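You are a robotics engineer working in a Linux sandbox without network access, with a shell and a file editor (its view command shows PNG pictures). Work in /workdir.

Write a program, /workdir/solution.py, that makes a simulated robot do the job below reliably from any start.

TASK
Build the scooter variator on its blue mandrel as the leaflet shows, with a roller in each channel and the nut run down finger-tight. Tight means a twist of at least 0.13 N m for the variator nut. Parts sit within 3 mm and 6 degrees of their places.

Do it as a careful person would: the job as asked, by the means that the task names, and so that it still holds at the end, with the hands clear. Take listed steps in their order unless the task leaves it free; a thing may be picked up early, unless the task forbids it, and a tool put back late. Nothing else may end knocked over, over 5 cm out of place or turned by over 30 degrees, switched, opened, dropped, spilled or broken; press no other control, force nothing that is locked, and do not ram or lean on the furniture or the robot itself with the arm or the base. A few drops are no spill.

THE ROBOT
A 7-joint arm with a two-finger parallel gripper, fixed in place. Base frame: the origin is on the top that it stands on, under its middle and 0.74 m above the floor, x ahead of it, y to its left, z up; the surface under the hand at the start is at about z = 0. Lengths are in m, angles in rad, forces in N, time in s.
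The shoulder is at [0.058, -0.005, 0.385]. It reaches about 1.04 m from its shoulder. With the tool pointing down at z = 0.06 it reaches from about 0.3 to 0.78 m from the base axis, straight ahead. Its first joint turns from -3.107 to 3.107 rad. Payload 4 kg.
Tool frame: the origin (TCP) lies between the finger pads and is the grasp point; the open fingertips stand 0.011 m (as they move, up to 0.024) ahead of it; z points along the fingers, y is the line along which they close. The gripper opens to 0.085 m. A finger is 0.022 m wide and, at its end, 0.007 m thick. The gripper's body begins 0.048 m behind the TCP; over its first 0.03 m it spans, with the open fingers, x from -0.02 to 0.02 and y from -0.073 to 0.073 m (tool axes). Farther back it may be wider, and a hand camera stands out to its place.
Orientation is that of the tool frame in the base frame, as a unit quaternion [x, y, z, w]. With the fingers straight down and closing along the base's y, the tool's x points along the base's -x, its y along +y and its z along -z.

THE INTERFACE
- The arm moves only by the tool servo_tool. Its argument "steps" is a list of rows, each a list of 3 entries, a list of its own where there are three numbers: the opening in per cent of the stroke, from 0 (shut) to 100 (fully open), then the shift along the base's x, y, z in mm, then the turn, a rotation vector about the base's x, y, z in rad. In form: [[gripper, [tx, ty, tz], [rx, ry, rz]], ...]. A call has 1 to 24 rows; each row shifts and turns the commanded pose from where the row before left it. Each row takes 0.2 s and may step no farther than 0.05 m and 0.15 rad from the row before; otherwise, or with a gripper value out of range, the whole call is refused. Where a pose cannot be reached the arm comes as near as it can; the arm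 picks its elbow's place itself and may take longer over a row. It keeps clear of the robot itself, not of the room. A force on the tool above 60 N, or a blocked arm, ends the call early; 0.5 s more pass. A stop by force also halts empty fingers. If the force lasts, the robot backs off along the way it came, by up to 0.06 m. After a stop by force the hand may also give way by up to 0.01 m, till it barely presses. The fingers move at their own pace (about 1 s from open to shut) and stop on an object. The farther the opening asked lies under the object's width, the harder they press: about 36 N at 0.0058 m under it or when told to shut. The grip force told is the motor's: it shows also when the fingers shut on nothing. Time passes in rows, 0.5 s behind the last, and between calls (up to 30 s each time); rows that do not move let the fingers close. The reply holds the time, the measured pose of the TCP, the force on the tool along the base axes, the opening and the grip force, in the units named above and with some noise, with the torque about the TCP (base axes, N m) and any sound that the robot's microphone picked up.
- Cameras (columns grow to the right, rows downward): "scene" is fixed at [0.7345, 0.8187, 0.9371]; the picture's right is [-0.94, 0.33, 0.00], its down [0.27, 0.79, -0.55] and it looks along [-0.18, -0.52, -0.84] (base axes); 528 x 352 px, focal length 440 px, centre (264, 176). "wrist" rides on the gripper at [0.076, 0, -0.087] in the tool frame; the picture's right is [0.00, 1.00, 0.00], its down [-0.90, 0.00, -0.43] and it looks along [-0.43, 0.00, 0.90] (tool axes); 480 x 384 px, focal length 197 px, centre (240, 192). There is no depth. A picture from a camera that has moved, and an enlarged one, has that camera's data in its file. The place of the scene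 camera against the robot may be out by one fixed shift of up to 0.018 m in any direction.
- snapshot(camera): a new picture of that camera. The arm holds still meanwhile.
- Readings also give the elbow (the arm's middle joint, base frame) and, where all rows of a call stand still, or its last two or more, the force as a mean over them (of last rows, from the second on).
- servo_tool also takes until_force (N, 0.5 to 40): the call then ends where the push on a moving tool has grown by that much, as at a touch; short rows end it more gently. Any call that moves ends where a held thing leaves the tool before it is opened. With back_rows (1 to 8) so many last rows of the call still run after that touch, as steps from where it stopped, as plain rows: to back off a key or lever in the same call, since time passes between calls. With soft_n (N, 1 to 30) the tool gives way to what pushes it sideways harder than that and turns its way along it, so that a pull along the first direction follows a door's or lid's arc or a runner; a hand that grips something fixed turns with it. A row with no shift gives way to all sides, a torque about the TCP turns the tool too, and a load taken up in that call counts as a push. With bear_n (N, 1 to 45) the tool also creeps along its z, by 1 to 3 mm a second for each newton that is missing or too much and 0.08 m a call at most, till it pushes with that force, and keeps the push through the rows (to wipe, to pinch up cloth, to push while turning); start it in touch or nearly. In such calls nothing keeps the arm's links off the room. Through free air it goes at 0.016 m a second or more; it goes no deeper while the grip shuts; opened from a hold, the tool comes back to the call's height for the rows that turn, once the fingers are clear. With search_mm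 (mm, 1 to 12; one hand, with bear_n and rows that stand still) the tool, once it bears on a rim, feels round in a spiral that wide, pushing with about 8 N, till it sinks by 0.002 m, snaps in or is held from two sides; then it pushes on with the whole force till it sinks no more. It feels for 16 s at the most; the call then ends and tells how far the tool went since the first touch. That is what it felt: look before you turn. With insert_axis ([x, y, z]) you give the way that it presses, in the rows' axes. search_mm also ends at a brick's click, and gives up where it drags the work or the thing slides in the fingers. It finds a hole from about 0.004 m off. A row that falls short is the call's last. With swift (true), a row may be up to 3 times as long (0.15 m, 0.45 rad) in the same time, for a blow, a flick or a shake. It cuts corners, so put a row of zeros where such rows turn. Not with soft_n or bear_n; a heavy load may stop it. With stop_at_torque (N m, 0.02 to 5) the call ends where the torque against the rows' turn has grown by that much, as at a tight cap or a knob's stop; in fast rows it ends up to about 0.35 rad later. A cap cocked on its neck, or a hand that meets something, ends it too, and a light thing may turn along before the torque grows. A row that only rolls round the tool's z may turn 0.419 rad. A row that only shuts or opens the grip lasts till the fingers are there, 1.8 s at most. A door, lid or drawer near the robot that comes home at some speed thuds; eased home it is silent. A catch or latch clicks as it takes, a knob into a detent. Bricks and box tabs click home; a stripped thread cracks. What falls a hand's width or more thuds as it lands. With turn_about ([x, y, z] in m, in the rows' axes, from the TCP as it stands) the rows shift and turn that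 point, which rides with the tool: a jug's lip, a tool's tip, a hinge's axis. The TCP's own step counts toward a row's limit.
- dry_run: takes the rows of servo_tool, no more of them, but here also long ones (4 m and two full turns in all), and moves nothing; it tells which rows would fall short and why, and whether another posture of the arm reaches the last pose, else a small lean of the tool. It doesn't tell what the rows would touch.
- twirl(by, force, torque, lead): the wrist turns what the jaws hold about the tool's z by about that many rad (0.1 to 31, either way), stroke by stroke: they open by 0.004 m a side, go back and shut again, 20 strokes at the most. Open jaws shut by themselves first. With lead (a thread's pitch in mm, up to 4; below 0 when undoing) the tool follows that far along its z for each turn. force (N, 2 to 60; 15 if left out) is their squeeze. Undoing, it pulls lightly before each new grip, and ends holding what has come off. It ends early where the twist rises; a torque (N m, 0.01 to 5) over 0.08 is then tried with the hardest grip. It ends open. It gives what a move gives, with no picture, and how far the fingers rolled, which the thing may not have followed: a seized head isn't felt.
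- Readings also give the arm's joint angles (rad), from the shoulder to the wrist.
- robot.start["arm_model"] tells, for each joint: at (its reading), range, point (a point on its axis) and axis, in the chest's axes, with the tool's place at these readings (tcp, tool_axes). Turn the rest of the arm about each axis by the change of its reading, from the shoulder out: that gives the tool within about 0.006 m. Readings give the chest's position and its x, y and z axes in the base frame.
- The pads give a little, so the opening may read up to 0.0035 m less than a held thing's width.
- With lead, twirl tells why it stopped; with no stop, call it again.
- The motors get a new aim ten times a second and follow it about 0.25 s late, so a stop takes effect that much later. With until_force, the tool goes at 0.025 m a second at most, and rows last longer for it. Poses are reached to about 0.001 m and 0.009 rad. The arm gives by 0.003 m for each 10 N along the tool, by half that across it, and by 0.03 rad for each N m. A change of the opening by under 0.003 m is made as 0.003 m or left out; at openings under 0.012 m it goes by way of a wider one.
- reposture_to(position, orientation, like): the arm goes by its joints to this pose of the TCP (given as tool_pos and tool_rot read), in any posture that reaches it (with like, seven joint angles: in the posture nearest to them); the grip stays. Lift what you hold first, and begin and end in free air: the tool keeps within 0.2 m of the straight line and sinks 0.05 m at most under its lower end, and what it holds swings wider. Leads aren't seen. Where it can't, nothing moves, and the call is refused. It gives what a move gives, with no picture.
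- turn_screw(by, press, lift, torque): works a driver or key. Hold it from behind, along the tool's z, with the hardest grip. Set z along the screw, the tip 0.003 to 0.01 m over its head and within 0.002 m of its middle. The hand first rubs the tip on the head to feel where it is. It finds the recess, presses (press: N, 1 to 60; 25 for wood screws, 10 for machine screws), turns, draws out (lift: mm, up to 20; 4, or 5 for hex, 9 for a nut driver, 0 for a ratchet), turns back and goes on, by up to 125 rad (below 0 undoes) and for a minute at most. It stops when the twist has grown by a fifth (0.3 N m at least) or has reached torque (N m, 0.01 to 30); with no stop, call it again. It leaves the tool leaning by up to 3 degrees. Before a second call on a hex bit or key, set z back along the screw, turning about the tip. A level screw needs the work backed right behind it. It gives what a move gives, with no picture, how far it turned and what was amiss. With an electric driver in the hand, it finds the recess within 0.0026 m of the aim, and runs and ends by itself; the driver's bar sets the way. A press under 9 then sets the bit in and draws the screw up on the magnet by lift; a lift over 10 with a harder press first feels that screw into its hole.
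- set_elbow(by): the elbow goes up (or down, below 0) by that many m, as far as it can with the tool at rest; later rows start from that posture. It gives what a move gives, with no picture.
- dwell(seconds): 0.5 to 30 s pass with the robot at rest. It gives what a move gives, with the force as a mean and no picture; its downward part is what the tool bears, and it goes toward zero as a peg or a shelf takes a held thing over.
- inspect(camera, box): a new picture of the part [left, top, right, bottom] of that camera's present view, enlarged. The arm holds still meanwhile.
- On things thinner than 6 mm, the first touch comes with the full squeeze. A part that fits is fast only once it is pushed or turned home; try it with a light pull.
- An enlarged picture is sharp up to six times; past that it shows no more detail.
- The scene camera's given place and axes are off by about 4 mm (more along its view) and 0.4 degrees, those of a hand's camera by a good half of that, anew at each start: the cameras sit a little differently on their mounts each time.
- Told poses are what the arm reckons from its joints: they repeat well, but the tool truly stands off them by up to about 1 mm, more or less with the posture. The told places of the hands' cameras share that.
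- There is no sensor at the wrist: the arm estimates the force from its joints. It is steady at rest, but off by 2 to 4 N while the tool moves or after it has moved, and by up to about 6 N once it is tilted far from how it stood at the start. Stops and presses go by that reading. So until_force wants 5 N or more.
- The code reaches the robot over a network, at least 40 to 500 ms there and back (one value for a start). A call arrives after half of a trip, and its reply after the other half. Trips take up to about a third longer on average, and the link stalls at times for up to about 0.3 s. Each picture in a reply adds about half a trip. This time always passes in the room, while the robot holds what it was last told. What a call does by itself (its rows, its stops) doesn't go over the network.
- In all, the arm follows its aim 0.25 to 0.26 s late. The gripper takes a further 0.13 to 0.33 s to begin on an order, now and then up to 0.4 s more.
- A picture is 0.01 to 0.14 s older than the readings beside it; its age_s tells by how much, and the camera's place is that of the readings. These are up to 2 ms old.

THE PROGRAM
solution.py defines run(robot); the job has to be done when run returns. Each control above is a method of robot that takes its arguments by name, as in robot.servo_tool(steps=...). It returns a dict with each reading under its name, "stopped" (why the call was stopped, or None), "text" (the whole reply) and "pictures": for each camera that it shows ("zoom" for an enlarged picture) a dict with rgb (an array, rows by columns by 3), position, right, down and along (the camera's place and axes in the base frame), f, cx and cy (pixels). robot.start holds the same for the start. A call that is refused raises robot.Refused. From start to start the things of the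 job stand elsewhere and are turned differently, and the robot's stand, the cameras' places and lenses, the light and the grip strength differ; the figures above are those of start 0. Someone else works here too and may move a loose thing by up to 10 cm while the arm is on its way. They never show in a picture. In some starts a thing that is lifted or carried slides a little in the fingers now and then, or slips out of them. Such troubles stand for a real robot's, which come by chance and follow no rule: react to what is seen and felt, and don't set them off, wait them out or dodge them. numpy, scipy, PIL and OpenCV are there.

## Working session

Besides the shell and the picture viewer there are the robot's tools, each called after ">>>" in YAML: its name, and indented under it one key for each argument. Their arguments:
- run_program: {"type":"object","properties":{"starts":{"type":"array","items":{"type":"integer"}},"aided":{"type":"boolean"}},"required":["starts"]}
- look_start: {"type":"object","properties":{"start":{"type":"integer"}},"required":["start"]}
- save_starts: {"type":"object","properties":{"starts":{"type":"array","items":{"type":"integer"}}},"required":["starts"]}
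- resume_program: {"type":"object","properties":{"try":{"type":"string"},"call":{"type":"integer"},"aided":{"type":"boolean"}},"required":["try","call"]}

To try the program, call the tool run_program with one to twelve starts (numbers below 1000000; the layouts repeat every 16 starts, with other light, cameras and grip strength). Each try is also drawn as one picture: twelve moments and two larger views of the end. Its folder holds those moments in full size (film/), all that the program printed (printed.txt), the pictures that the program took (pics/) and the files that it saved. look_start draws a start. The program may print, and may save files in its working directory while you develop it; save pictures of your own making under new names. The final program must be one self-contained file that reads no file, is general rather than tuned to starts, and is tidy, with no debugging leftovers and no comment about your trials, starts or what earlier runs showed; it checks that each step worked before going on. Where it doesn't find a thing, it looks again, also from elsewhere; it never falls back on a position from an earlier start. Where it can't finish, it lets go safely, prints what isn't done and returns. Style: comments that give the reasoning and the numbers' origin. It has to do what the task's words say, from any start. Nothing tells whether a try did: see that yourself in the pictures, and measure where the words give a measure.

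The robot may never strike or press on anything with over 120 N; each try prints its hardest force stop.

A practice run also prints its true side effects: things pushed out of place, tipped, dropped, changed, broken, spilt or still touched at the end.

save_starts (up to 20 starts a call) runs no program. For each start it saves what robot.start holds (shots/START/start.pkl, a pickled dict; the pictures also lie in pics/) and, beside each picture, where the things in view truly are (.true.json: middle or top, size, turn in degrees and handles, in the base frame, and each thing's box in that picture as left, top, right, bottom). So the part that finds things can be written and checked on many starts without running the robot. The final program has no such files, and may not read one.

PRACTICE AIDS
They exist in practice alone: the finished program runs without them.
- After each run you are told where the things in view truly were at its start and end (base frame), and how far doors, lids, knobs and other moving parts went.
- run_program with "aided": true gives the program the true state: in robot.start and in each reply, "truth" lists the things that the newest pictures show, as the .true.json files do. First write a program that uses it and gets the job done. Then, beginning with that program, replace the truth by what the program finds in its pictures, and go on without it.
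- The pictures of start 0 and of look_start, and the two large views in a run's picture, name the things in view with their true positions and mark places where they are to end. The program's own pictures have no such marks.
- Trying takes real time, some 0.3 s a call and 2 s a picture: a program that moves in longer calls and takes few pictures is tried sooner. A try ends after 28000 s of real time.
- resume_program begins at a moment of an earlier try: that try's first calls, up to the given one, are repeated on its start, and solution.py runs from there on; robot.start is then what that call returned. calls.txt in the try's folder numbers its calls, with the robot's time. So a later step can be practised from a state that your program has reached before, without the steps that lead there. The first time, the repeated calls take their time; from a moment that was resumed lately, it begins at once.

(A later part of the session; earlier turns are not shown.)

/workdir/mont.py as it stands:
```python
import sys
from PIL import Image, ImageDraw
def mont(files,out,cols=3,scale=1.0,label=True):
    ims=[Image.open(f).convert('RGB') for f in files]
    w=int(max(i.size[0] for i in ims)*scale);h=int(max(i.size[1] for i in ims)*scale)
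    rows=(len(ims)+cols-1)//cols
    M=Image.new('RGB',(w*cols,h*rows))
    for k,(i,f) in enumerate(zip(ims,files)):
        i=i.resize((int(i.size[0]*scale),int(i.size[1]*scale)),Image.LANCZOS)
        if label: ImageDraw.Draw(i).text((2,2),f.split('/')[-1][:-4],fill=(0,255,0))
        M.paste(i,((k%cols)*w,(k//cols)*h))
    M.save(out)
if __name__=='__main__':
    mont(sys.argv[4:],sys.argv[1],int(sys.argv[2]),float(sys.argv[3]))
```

```bash
cd /workdir; grep -v '  go t' runs/045_start184/log.txt | awk '/STATE 10/{f=1} f' | grep -v 'turn_\|check\| off \|reached\|REFUSED' | cut -c1-130 | head -48; echo; grep -v '  go t' runs/045_start180/log.txt | tail -32 | grep -v REFUSED | cut -c1-130
```

```text
STATE 10 call 665 told 75.41 0.01 -86.87
== roller 0 t 1387
  d110_find_roller 0.42 at [293.1 413.0 10.0] 0.042 []
  d111_locate_roller 0.458 at [282.4 414.1 12.2] False None
  d112_locate_roller 0.458 at [282.4 414.1 12.2] False None
  d113_find_roller 0.603 at [315.0 422.3 7.7] 0.201 []
  d114_locate_roller 0.793 at [314.2 421.8 8.8] True 8.8
  d115_locate_roller 0.793 at [314.2 421.8 8.8] True 8.8
  grip cost 12.6 yaw/tilt 152 35 open 0.032 turn 0 r 0.508
  d116_hover_roller 0.806 at [314.7 422.4 10.2] [0.47 0.53 1.4]
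  lower  miss [-0.20 -0.35 -0.92] [-1.6, -0.8, -0.1]
  closed 0 for 20 12.2
SETBACK the fingers didn't close on it at [329.0 431.0 38.9]
== roller 1 t 1478
  d117_find_roller 0.45 at [258.4 404.9 10.0] 0.0686 []
  d118_locate_roller 0.365 at [272.0 393.6 3.1] False None
  d119_locate_roller 0.365 at [272.0 393.6 3.1] False None
  d120_find_roller 0.668 at [314.9 422.6 7.5] 0.258 []
  d121_locate_roller 0.848 at [313.8 421.3 8.8] True 9.05
  d122_locate_roller 0.848 at [313.8 421.3 8.8] True 9.05
  grip cost 12.4 yaw/tilt -26.9 -35 open 0.032 turn 0 r 0.507
  d123_hover_roller 0.873 at [314.5 422.1 10.0] [0.74 0.80 1.2]
  lower  miss [-0.10 -0.12 0.17] [-2.2, -0.6, -0.2]
  closed 0 for 20 11.6
SETBACK the fingers didn't close on it at [329.1 431.1 39.1]
== roller 2 t 1567
  d124_find_roller 0.538 at [292.1 410.6 10.0] 0.148 []
  d125_locate_roller 0.468 at [250.8 401.5 -0.24] False None
  d126_locate_roller 0.468 at [250.8 401.5 -0.24] False None
  d127_find_roller 0.58 at [313.8 422.3 7.6] 0.18 []
  d128_locate_roller 0.766 at [313.2 421.4 8.2] True 9.23
  d129_locate_roller 0.766 at [313.2 421.4 8.2] True 9.23
  d130_find_roller 0.454 at [258.2 405.0 10.0] 0.0719 []
  d131_locate_roller 0.35 at [272.3 393.8 2.9] False None
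  d132_locate_roller 0.35 at [272.3 393.8 2.9] False None
  d133_find_nut 0.157 at [273.2 432.0 6.6] -0.116 [('copper shim', 0.08), ('roller', 0.45)]
  d134_locate_nut 0.313 at [255.4 408.3 -18.1] False None
  d135_locate_nut 0.313 at [255.4 408.3 -18.1] False None
SETBACK there is no room for the fingers at [290.4 370.3 191.6]
== roller 3 t 1678
  d136_find_roller 0.36 at [291.9 413.4 10.0] -0.0138 []
  d137_locate_roller 0.63 at [277.9 433.6 38.9] False None
  d138_locate_roller 0.63 at [277.9 433.6 38.9] False None
  d139_find_roller 0.663 at [314.8 422.4 7.5] 0.254 []
  d140_locate_roller 0.85 at [313.2 421.4 11.1] True 171
  d141_locate_roller 0.85 at [313.2 421.4 11.1] True 171
  d142_find_roller 0.447 at [258.4 405.1 10.0] 0.065 []
  d143_locate_roller 0.362 at [265.4 412.8 -3.2] False None

  unsettled [147.0 11.9 15.7]
  unsettled [147.0 11.9 15.7]
  unsettled [49.3 99.5 17.1]
  unsettled [49.1 99.7 17.1]
  unsettled [49.1 99.7 17.1]
  d090_find_roller 0.557 at [188.2 311.2 7.5] 0.16 [('copper shim', 0.48), ('nut', 0.94)]
  unsettled [-211.9 -106.8 -0.97]
  unsettled [-212.0 -107.0 -0.97]
  unsettled [-212.0 -107.0 -0.97]
  unsettled [-123.9 -251.8 11.9]
  unsettled [-123.9 -251.8 11.9]
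  unsettled [-123.9 -251.8 11.9]
  unsettled [23.5 -188.8 12.2]
  unsettled [23.5 -188.8 12.2]
  unsettled [23.5 -188.8 12.2]
  unsettled [136.5 -75.1 12.5]
  unsettled [136.5 -75.1 12.5]
  unsettled [136.5 -75.1 12.5]
  unsettled [155.5 49.2 28.5]
  unsettled [155.5 49.1 29.0]
  unsettled [155.6 49.2 29.0]
```

```bash
cd /workdir && grep -v '  go t' runs/045_start178/log.txt | awk '/STATE 1 /{f=1} /STATE 2 /{f=0} f' | grep -v 'turn_\|check\| off \|reached\|REFUSED' | cut -c1-130 | head -60; echo;  grep -v '  go t' runs/045_start185/log.txt | grep -B4 "SETBACK it isn't" | cut -c1-130
```

```text
STATE 1 call 142 told 75.64 -0.23 -86.92
== finned drive face 0 t 174
  d018_find_finned 0.991 at [89.3 733.8 16.1] 0.906 [('sliding face', 0.37)]
  grip cost 0.248 yaw/tilt 2.78 5 open 0.0422 turn None r 0.732
  d019_hover_finned 0.971 at [89.0 732.9 15.6] [-0.30 -0.95 -0.49]
  lower  miss [-0.22 -0.48 -0.66] [-0.4, 0.0, 2.0]
  closed 28.9 for 30.2 30
INJECT drop at [289.8 553.0 203.9]
SETBACK it slipped out at [289.5 553.2 203.9]
== finned drive face 1 t 240
  d023_locate_finned 0.51 at [262.9 535.4 61.0] False None
  d024_locate_finned 0.51 at [262.9 535.4 61.0] False None
  d025_find_finned 0.812 at [426.8 775.7 14.1] 0.643 [('sliding face', 0.96)]
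  d026_find_finned 0.486 at [260.1 37.6 21.0] 0.139 [('sliding face', 0.22)]
  unsettled [137.3 -7.4 16.5]
  unsettled [137.3 -7.3 17.5]
  unsettled [137.3 -7.3 17.5]
  unsettled [41.1 83.4 14.3]
  unsettled [40.8 83.5 14.5]
  unsettled [40.8 83.5 14.5]
  d027_locate_finned 0.792 at [293.8 553.6 144.2] True 135
  d028_locate_finned 0.792 at [293.8 553.6 144.2] True 135
  grip cost 0.00834 yaw/tilt 28.7 45 open 0.0422 turn -1.57 r 0.592
  d029_hover_none None
SETBACK it isn't where it was at [295.7 544.0 182.1]
== finned drive face 2 t 392
  d030_locate_finned 0.969 at [295.2 550.9 40.1] True 178
  d031_locate_finned 0.969 at [295.2 550.9 40.1] True 178
  d032_find_slide 0.873 at [215.6 501.1 7.8] 0.304 []
  grip cost 1.28 yaw/tilt -71.7 -10 open 0.03 turn None r 0.525
  d033_hover_slide 0.934 at [215.1 499.9 7.7] [-0.54 -1.2 -0.02]
  lower  miss [-0.05 0.05 0.38] [-1.9, 0.1, 0.9]
  closed 17.9 for 18 29.9
  aside [0.11 0.53 0.03] -10
  d034_find_roller 0.727 at [374.7 495.2 10.0] 0.335 []
  d035_locate_roller 0.645 at [375.0 495.6 7.9] True 85.4
  d036_locate_roller 0.645 at [375.0 495.6 7.9] True 85.4
  grip cost 0.428 yaw/tilt 59.5 10 open 0.027 turn None r 0.585
  d037_hover_roller 0.908 at [374.0 495.2 11.4] [-0.69 0.06 1.5]
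  lower  miss [-0.24 0.21 -0.02] [-0.8, 0.0, 2.3]
  closed 14.8 for 15 30.1
  aside [0.12 0.61 0.03] 10
  lower  miss [0.57 2.7 3.7] [-0.6, -1.3, 6.8]
SETBACK there is no room for the fingers at [123.6 613.8 74.1]
== finned drive face 3 t 514
  d038_locate_finned 0.991 at [295.0 551.0 37.6] True 179
  d039_locate_finned 0.991 at [295.0 551.0 37.6] True 179
  d040_find_roller 0.778 at [370.1 624.5 10.2] 0.362 []
  grip cost 0.00112 yaw/tilt -11 0 open 0.027 turn None r 0.697
  d041_hover_roller 0.94 at [369.8 624.4 11.5] [-0.28 -0.07 1.3]
  lower  miss [-0.23 0.18 -0.57] [-2.2, 0.3, 2.0]
  closed 14.8 for 15 29.9
  aside [0.05 0.56 0.03] 0
  lower stopped in row 10: the force on the tool changed by as much  miss [0.28 0.81 3.4] [-2.8, 0.2, 2.3]
SETBACK there is no room for the fingers at [49.9 558.7 75.3]
== finned drive face 4 t 582
  d042_locate_finned 0.971 at [295.1 551.1 38.0] True 179
  d043_locate_finned 0.971 at [295.1 551.1 38.0] True 179
  d044_find_slide 0.823 at [187.2 521.4 7.8] 0.314 []
  grip cost 0.141 yaw/tilt 28 45 open 0.026 turn -1.57 r 0.521

  d078_locate_roller 0.801 at [611.9 345.1 11.5] True 90
  d079_locate_roller 0.801 at [611.9 345.1 11.5] True 90
  grip cost 0.0346 yaw/tilt 57.2 0 open 0.027 turn None r 0.651
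  d080_hover_roller 0.0136 at [614.9 349.4 17.7] [3.0 4.4 6.2]
SETBACK it isn't where it was at [612.3 345.3 76.4]
--
  d095_locate_roller 0.946 at [677.5 326.2 15.3] True 178
  d096_locate_roller 0.946 at [677.5 326.2 15.3] True 178
  grip cost 0.0392 yaw/tilt -65.1 45 open 0.032 turn -1.57 r 0.691
  d097_hover_roller 0.583 at [675.6 333.3 20.8] [-1.9 7.0 5.5]
SETBACK it isn't where it was at [664.1 336.3 79.5]
--
  d098_locate_roller 0.937 at [677.3 326.8 15.1] True 178
  d099_locate_roller 0.937 at [677.3 326.8 15.1] True 178
  grip cost 0.192 yaw/tilt 106 -40 open 0.032 turn 1.57 r 0.694
  d100_hover_roller 0.208 at [677.1 332.1 21.5] [-0.19 5.3 6.4]
SETBACK it isn't where it was at [666.4 338.1 80.1]
```

```bash
cd /workdir && R=runs/045_start178; grep -v '  go t' $R/log.txt | awk '/== finned drive face 5/{f=1} /STATE 2 /{f=0} f' | grep -v 'turn_\|REFUSED' | cut -c1-130 | head -30; python mont.py /tmp/m.png 4 0.8 $(ls $R/d02[0-2]*.jpg | head -1) $R/d023*.jpg $R/d027*.jpg $R/d028*.jpg $R/d030*.jpg $R/d031*.jpg $R/d04[89]*.jpg  runs/045_start184/d11[456]*.jpg runs/045_start185/d097*.jpg
```

```text
== finned drive face 5 t 660
  d046_locate_finned 0.967 at [295.1 551.2 36.1] False None
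  d047_locate_finned 0.967 at [295.1 551.2 36.1] False None
  d048_find_finned 0.748 at [424.6 771.4 13.5] 0.504 [('sliding face', 0.99)]
  d049_find_finned 0.5 at [260.5 37.7 20.7] 0.155 [('sliding face', 0.22)]
  unsettled [139.2 -5.9 16.6]
  unsettled [139.3 -6.0 17.2]
  unsettled [139.3 -6.0 17.2]
  unsettled [41.4 83.6 17.8]
  unsettled [41.8 83.4 18.1]
  unsettled [41.8 83.4 18.1]
  d050_locate_finned 0.489 at [320.3 529.5 120.1] False None
  d051_locate_finned 0.489 at [320.3 529.5 120.1] False None
  d052_find_finned 0.812 at [426.8 775.5 13.9] 0.642 [('sliding face', 0.96)]
  d053_find_finned 0.493 at [260.8 37.3 20.3] 0.147 [('sliding face', 0.22)]
  unsettled [-30.9 -191.6 9.3]
  unsettled [-30.9 -191.8 9.3]
  unsettled [-30.9 -191.8 9.3]
  unsettled [89.7 -86.4 14.6]
  unsettled [89.7 -86.4 14.6]
  unsettled [89.7 -86.4 14.6]
  unsettled [113.8 26.8 23.0]
  unsettled [114.1 26.9 23.0]
  unsettled [114.1 26.9 23.0]
  d054_locate_finned 0.948 at [294.6 551.4 49.8] True 0.245
  d055_locate_finned 0.948 at [294.6 551.4 49.8] True 0.245
  grip cost 1.82 yaw/tilt -15.9 40 open 0.0422 turn None r 0.591
  d056_hover_finned 1 at [295.0 550.8 50.1] [0.33 -0.64 0.30]
  lower  miss [-0.40 0.69 0.52] [-1.8, -0.8, 2.6]
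  closed 29.9 for 30.2 29.5
```

View /tmp/m.png

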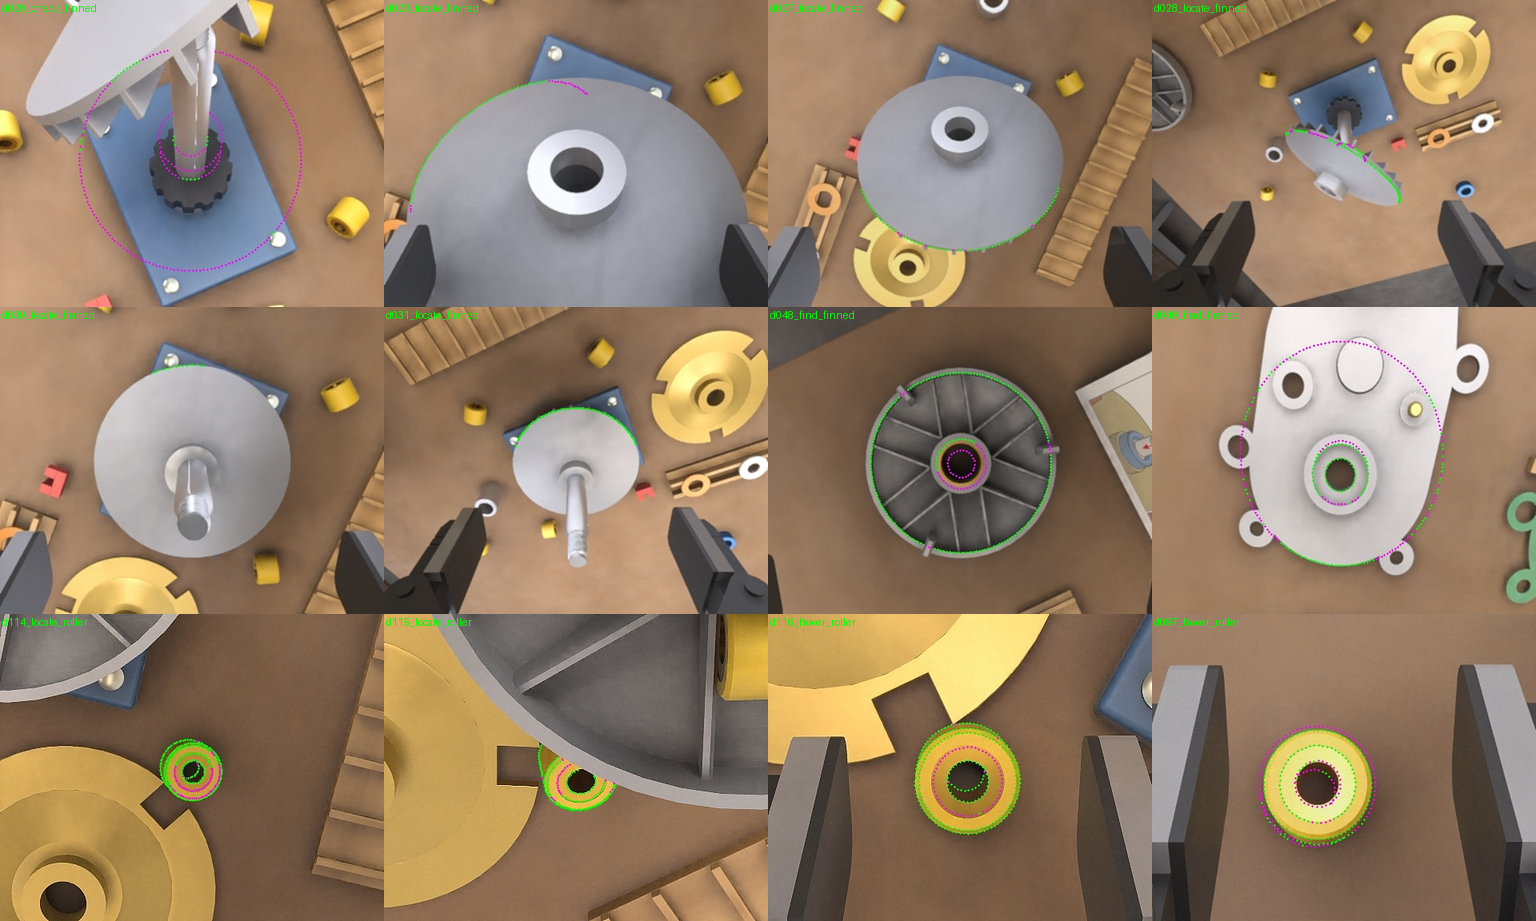

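```bash
cd /workdir && R=runs/045_start185; grep -v '  go t' $R/log.txt | grep -A22 'd094' | grep -v 'REFUSED\|turn_' | cut -c1-130; grep -v '  go t' runs/045_start180/log.txt | awk '/STATE 9 /{f=1} f' | grep -v 'unsettled\|REFUSED' | cut -c1-130 | head -24; python mont.py /tmp/m.png 4 0.8 $R/d09[456]*.jpg $R/d10[1-5]*.jpg; ls runs/045_start180/film
```

```text
  d094_check_roller 0.525 at [660.5 208.9 90.2] [0.0 0.0 0.0]
== roller 1 t 991
  d095_locate_roller 0.946 at [677.5 326.2 15.3] True 178
  d096_locate_roller 0.946 at [677.5 326.2 15.3] True 178
  grip cost 0.0392 yaw/tilt -65.1 45 open 0.032 turn -1.57 r 0.691
  d097_hover_roller 0.583 at [675.6 333.3 20.8] [-1.9 7.0 5.5]
SETBACK it isn't where it was at [664.1 336.3 79.5]
== roller 2 t 1036
  d098_locate_roller 0.937 at [677.3 326.8 15.1] True 178
  d099_locate_roller 0.937 at [677.3 326.8 15.1] True 178
  grip cost 0.192 yaw/tilt 106 -40 open 0.032 turn 1.57 r 0.694
  d100_hover_roller 0.208 at [677.1 332.1 21.5] [-0.19 5.3 6.4]
SETBACK it isn't where it was at [666.4 338.1 80.1]
== roller 3 t 1088
  d101_locate_roller 0.372 at [680.4 297.5 54.4] False None
  d102_locate_roller 0.372 at [680.4 297.5 54.4] False None
  d103_find_roller 0.702 at [677.2 331.7 7.7] 0.287 []
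  d104_locate_roller 0.755 at [677.3 331.9 7.8] True 0.162
  d105_locate_roller 0.755 at [677.3 331.9 7.8] True 0.162
  grip cost 0.903 yaw/tilt -77.7 60 open 0.032 turn -1.57 r 0.697
  d106_hover_roller 0.851 at [676.6 332.5 7.7] [-0.74 0.62 -0.12]
  lower  miss [0.31 -0.16 0.28] [-0.4, 1.9, -1.6]
  closed 20.1 for 20 41.2
STATE 9 call 685 told 75.40 0.15 -86.86
== roller 0 t 1092
  d081_find_roller 0.784 at [477.5 532.6 10.3] 0.412 []
  grip cost 2.34 yaw/tilt 89.4 -15 open 0.027 turn None r 0.677
  d082_hover_roller 0.932 at [476.4 533.7 10.9] [-1.0 1.1 0.63]
  lower  miss [0.32 -0.10 -0.61] [-0.1, 0.1, 1.0]
  closed 14.8 for 15 21.2
  d083_hand_roller 1 at [322.7 584.1 112.5] [-0.02 0.32 0.05] [-0.15 8.8 -0.04] 
  d084_turn_sliding 0.941 at [295.5 600.4 88.1] -0.0717 [0.49 0.54 67.5]
  lower  miss [0.03 -0.08 -0.41] [-0.2, 0.0, -0.2]
  reached 7.05 over seat; left -0.407
  d085_turn_sliding 0.962 at [295.2 600.1 87.8] 0.025 [0.18 0.22 67.2]
  d086_check_roller 0.886 at [319.6 586.0 89.9] [0.0 0.0 0.97]
  off [0.42 -0.20 2.1] -30
STATE 10 call 721 told 75.41 0.15 -86.86
== roller 0 t 1149
  d087_find_roller 0.561 at [189.0 311.4 7.5] 0.164 [('copper shim', 0.42), ('nut', 0.98)]
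  d088_find_roller 0.593 at [188.4 311.6 7.4] 0.192 [('copper shim', 0.47), ('nut', 0.94)]
  d089_find_roller 0.571 at [189.0 311.0 7.5] 0.173 [('copper shim', 0.48), ('nut', 0.96)]
  d090_find_roller 0.557 at [188.2 311.2 7.5] 0.16 [('copper shim', 0.48), ('nut', 0.94)]
00_0s.png
01_51s.png
02_94s.png
03_156s.png
04_250s.png
05_356s.png
06_558s.png
07_747s.png
08_926s.png
09_1148s.png
10_1342s.png
11_1596s.png
```

View /tmp/m.png

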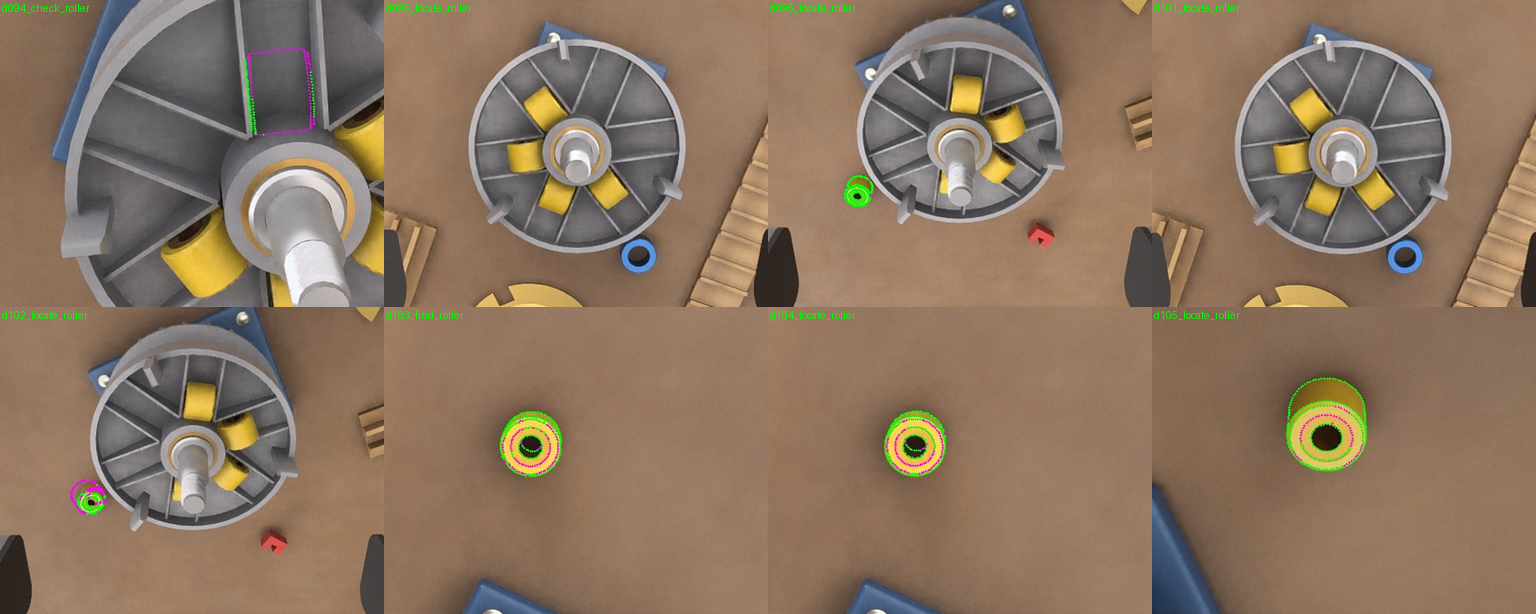

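```bash
cd /workdir && cat build.sh && wc -l src/*.py
```

```text
#!/bin/sh
# ./build.sh        -> development build (with logs)
# ./build.sh final  -> the tidy final program
cd /workdir
if [ "$1" = final ]; then cat src/*.py | grep -v '# dbg$' | sed 's/#: //' > solution.py
else cat src/*.py dev/hooks.py $1 > solution.py; fi
python -m py_compile solution.py && wc -l solution.py
   113 src/10_head.py
   199 src/20_arm.py
   206 src/30_parts.py
   317 src/40_vision.py
   272 src/50_bench.py
   147 src/60_grips.py
   566 src/70_job.py
   459 src/80_job.py
  2279 total

Run 037 (dev build, starts 140-151, after Eye.told median fix + tidy): 12/12 built, no side effects. Next: look at setbacks, final build, final tally.
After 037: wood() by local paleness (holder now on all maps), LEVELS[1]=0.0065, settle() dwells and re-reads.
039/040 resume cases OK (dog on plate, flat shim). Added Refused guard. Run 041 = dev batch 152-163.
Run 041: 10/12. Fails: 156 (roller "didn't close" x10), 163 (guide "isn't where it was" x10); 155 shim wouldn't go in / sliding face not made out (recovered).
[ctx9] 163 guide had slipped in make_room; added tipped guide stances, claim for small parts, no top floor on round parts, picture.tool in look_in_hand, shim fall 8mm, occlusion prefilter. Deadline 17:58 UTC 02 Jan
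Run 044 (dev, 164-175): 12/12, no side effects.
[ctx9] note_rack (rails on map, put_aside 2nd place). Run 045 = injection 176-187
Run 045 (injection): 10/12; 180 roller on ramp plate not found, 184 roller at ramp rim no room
```

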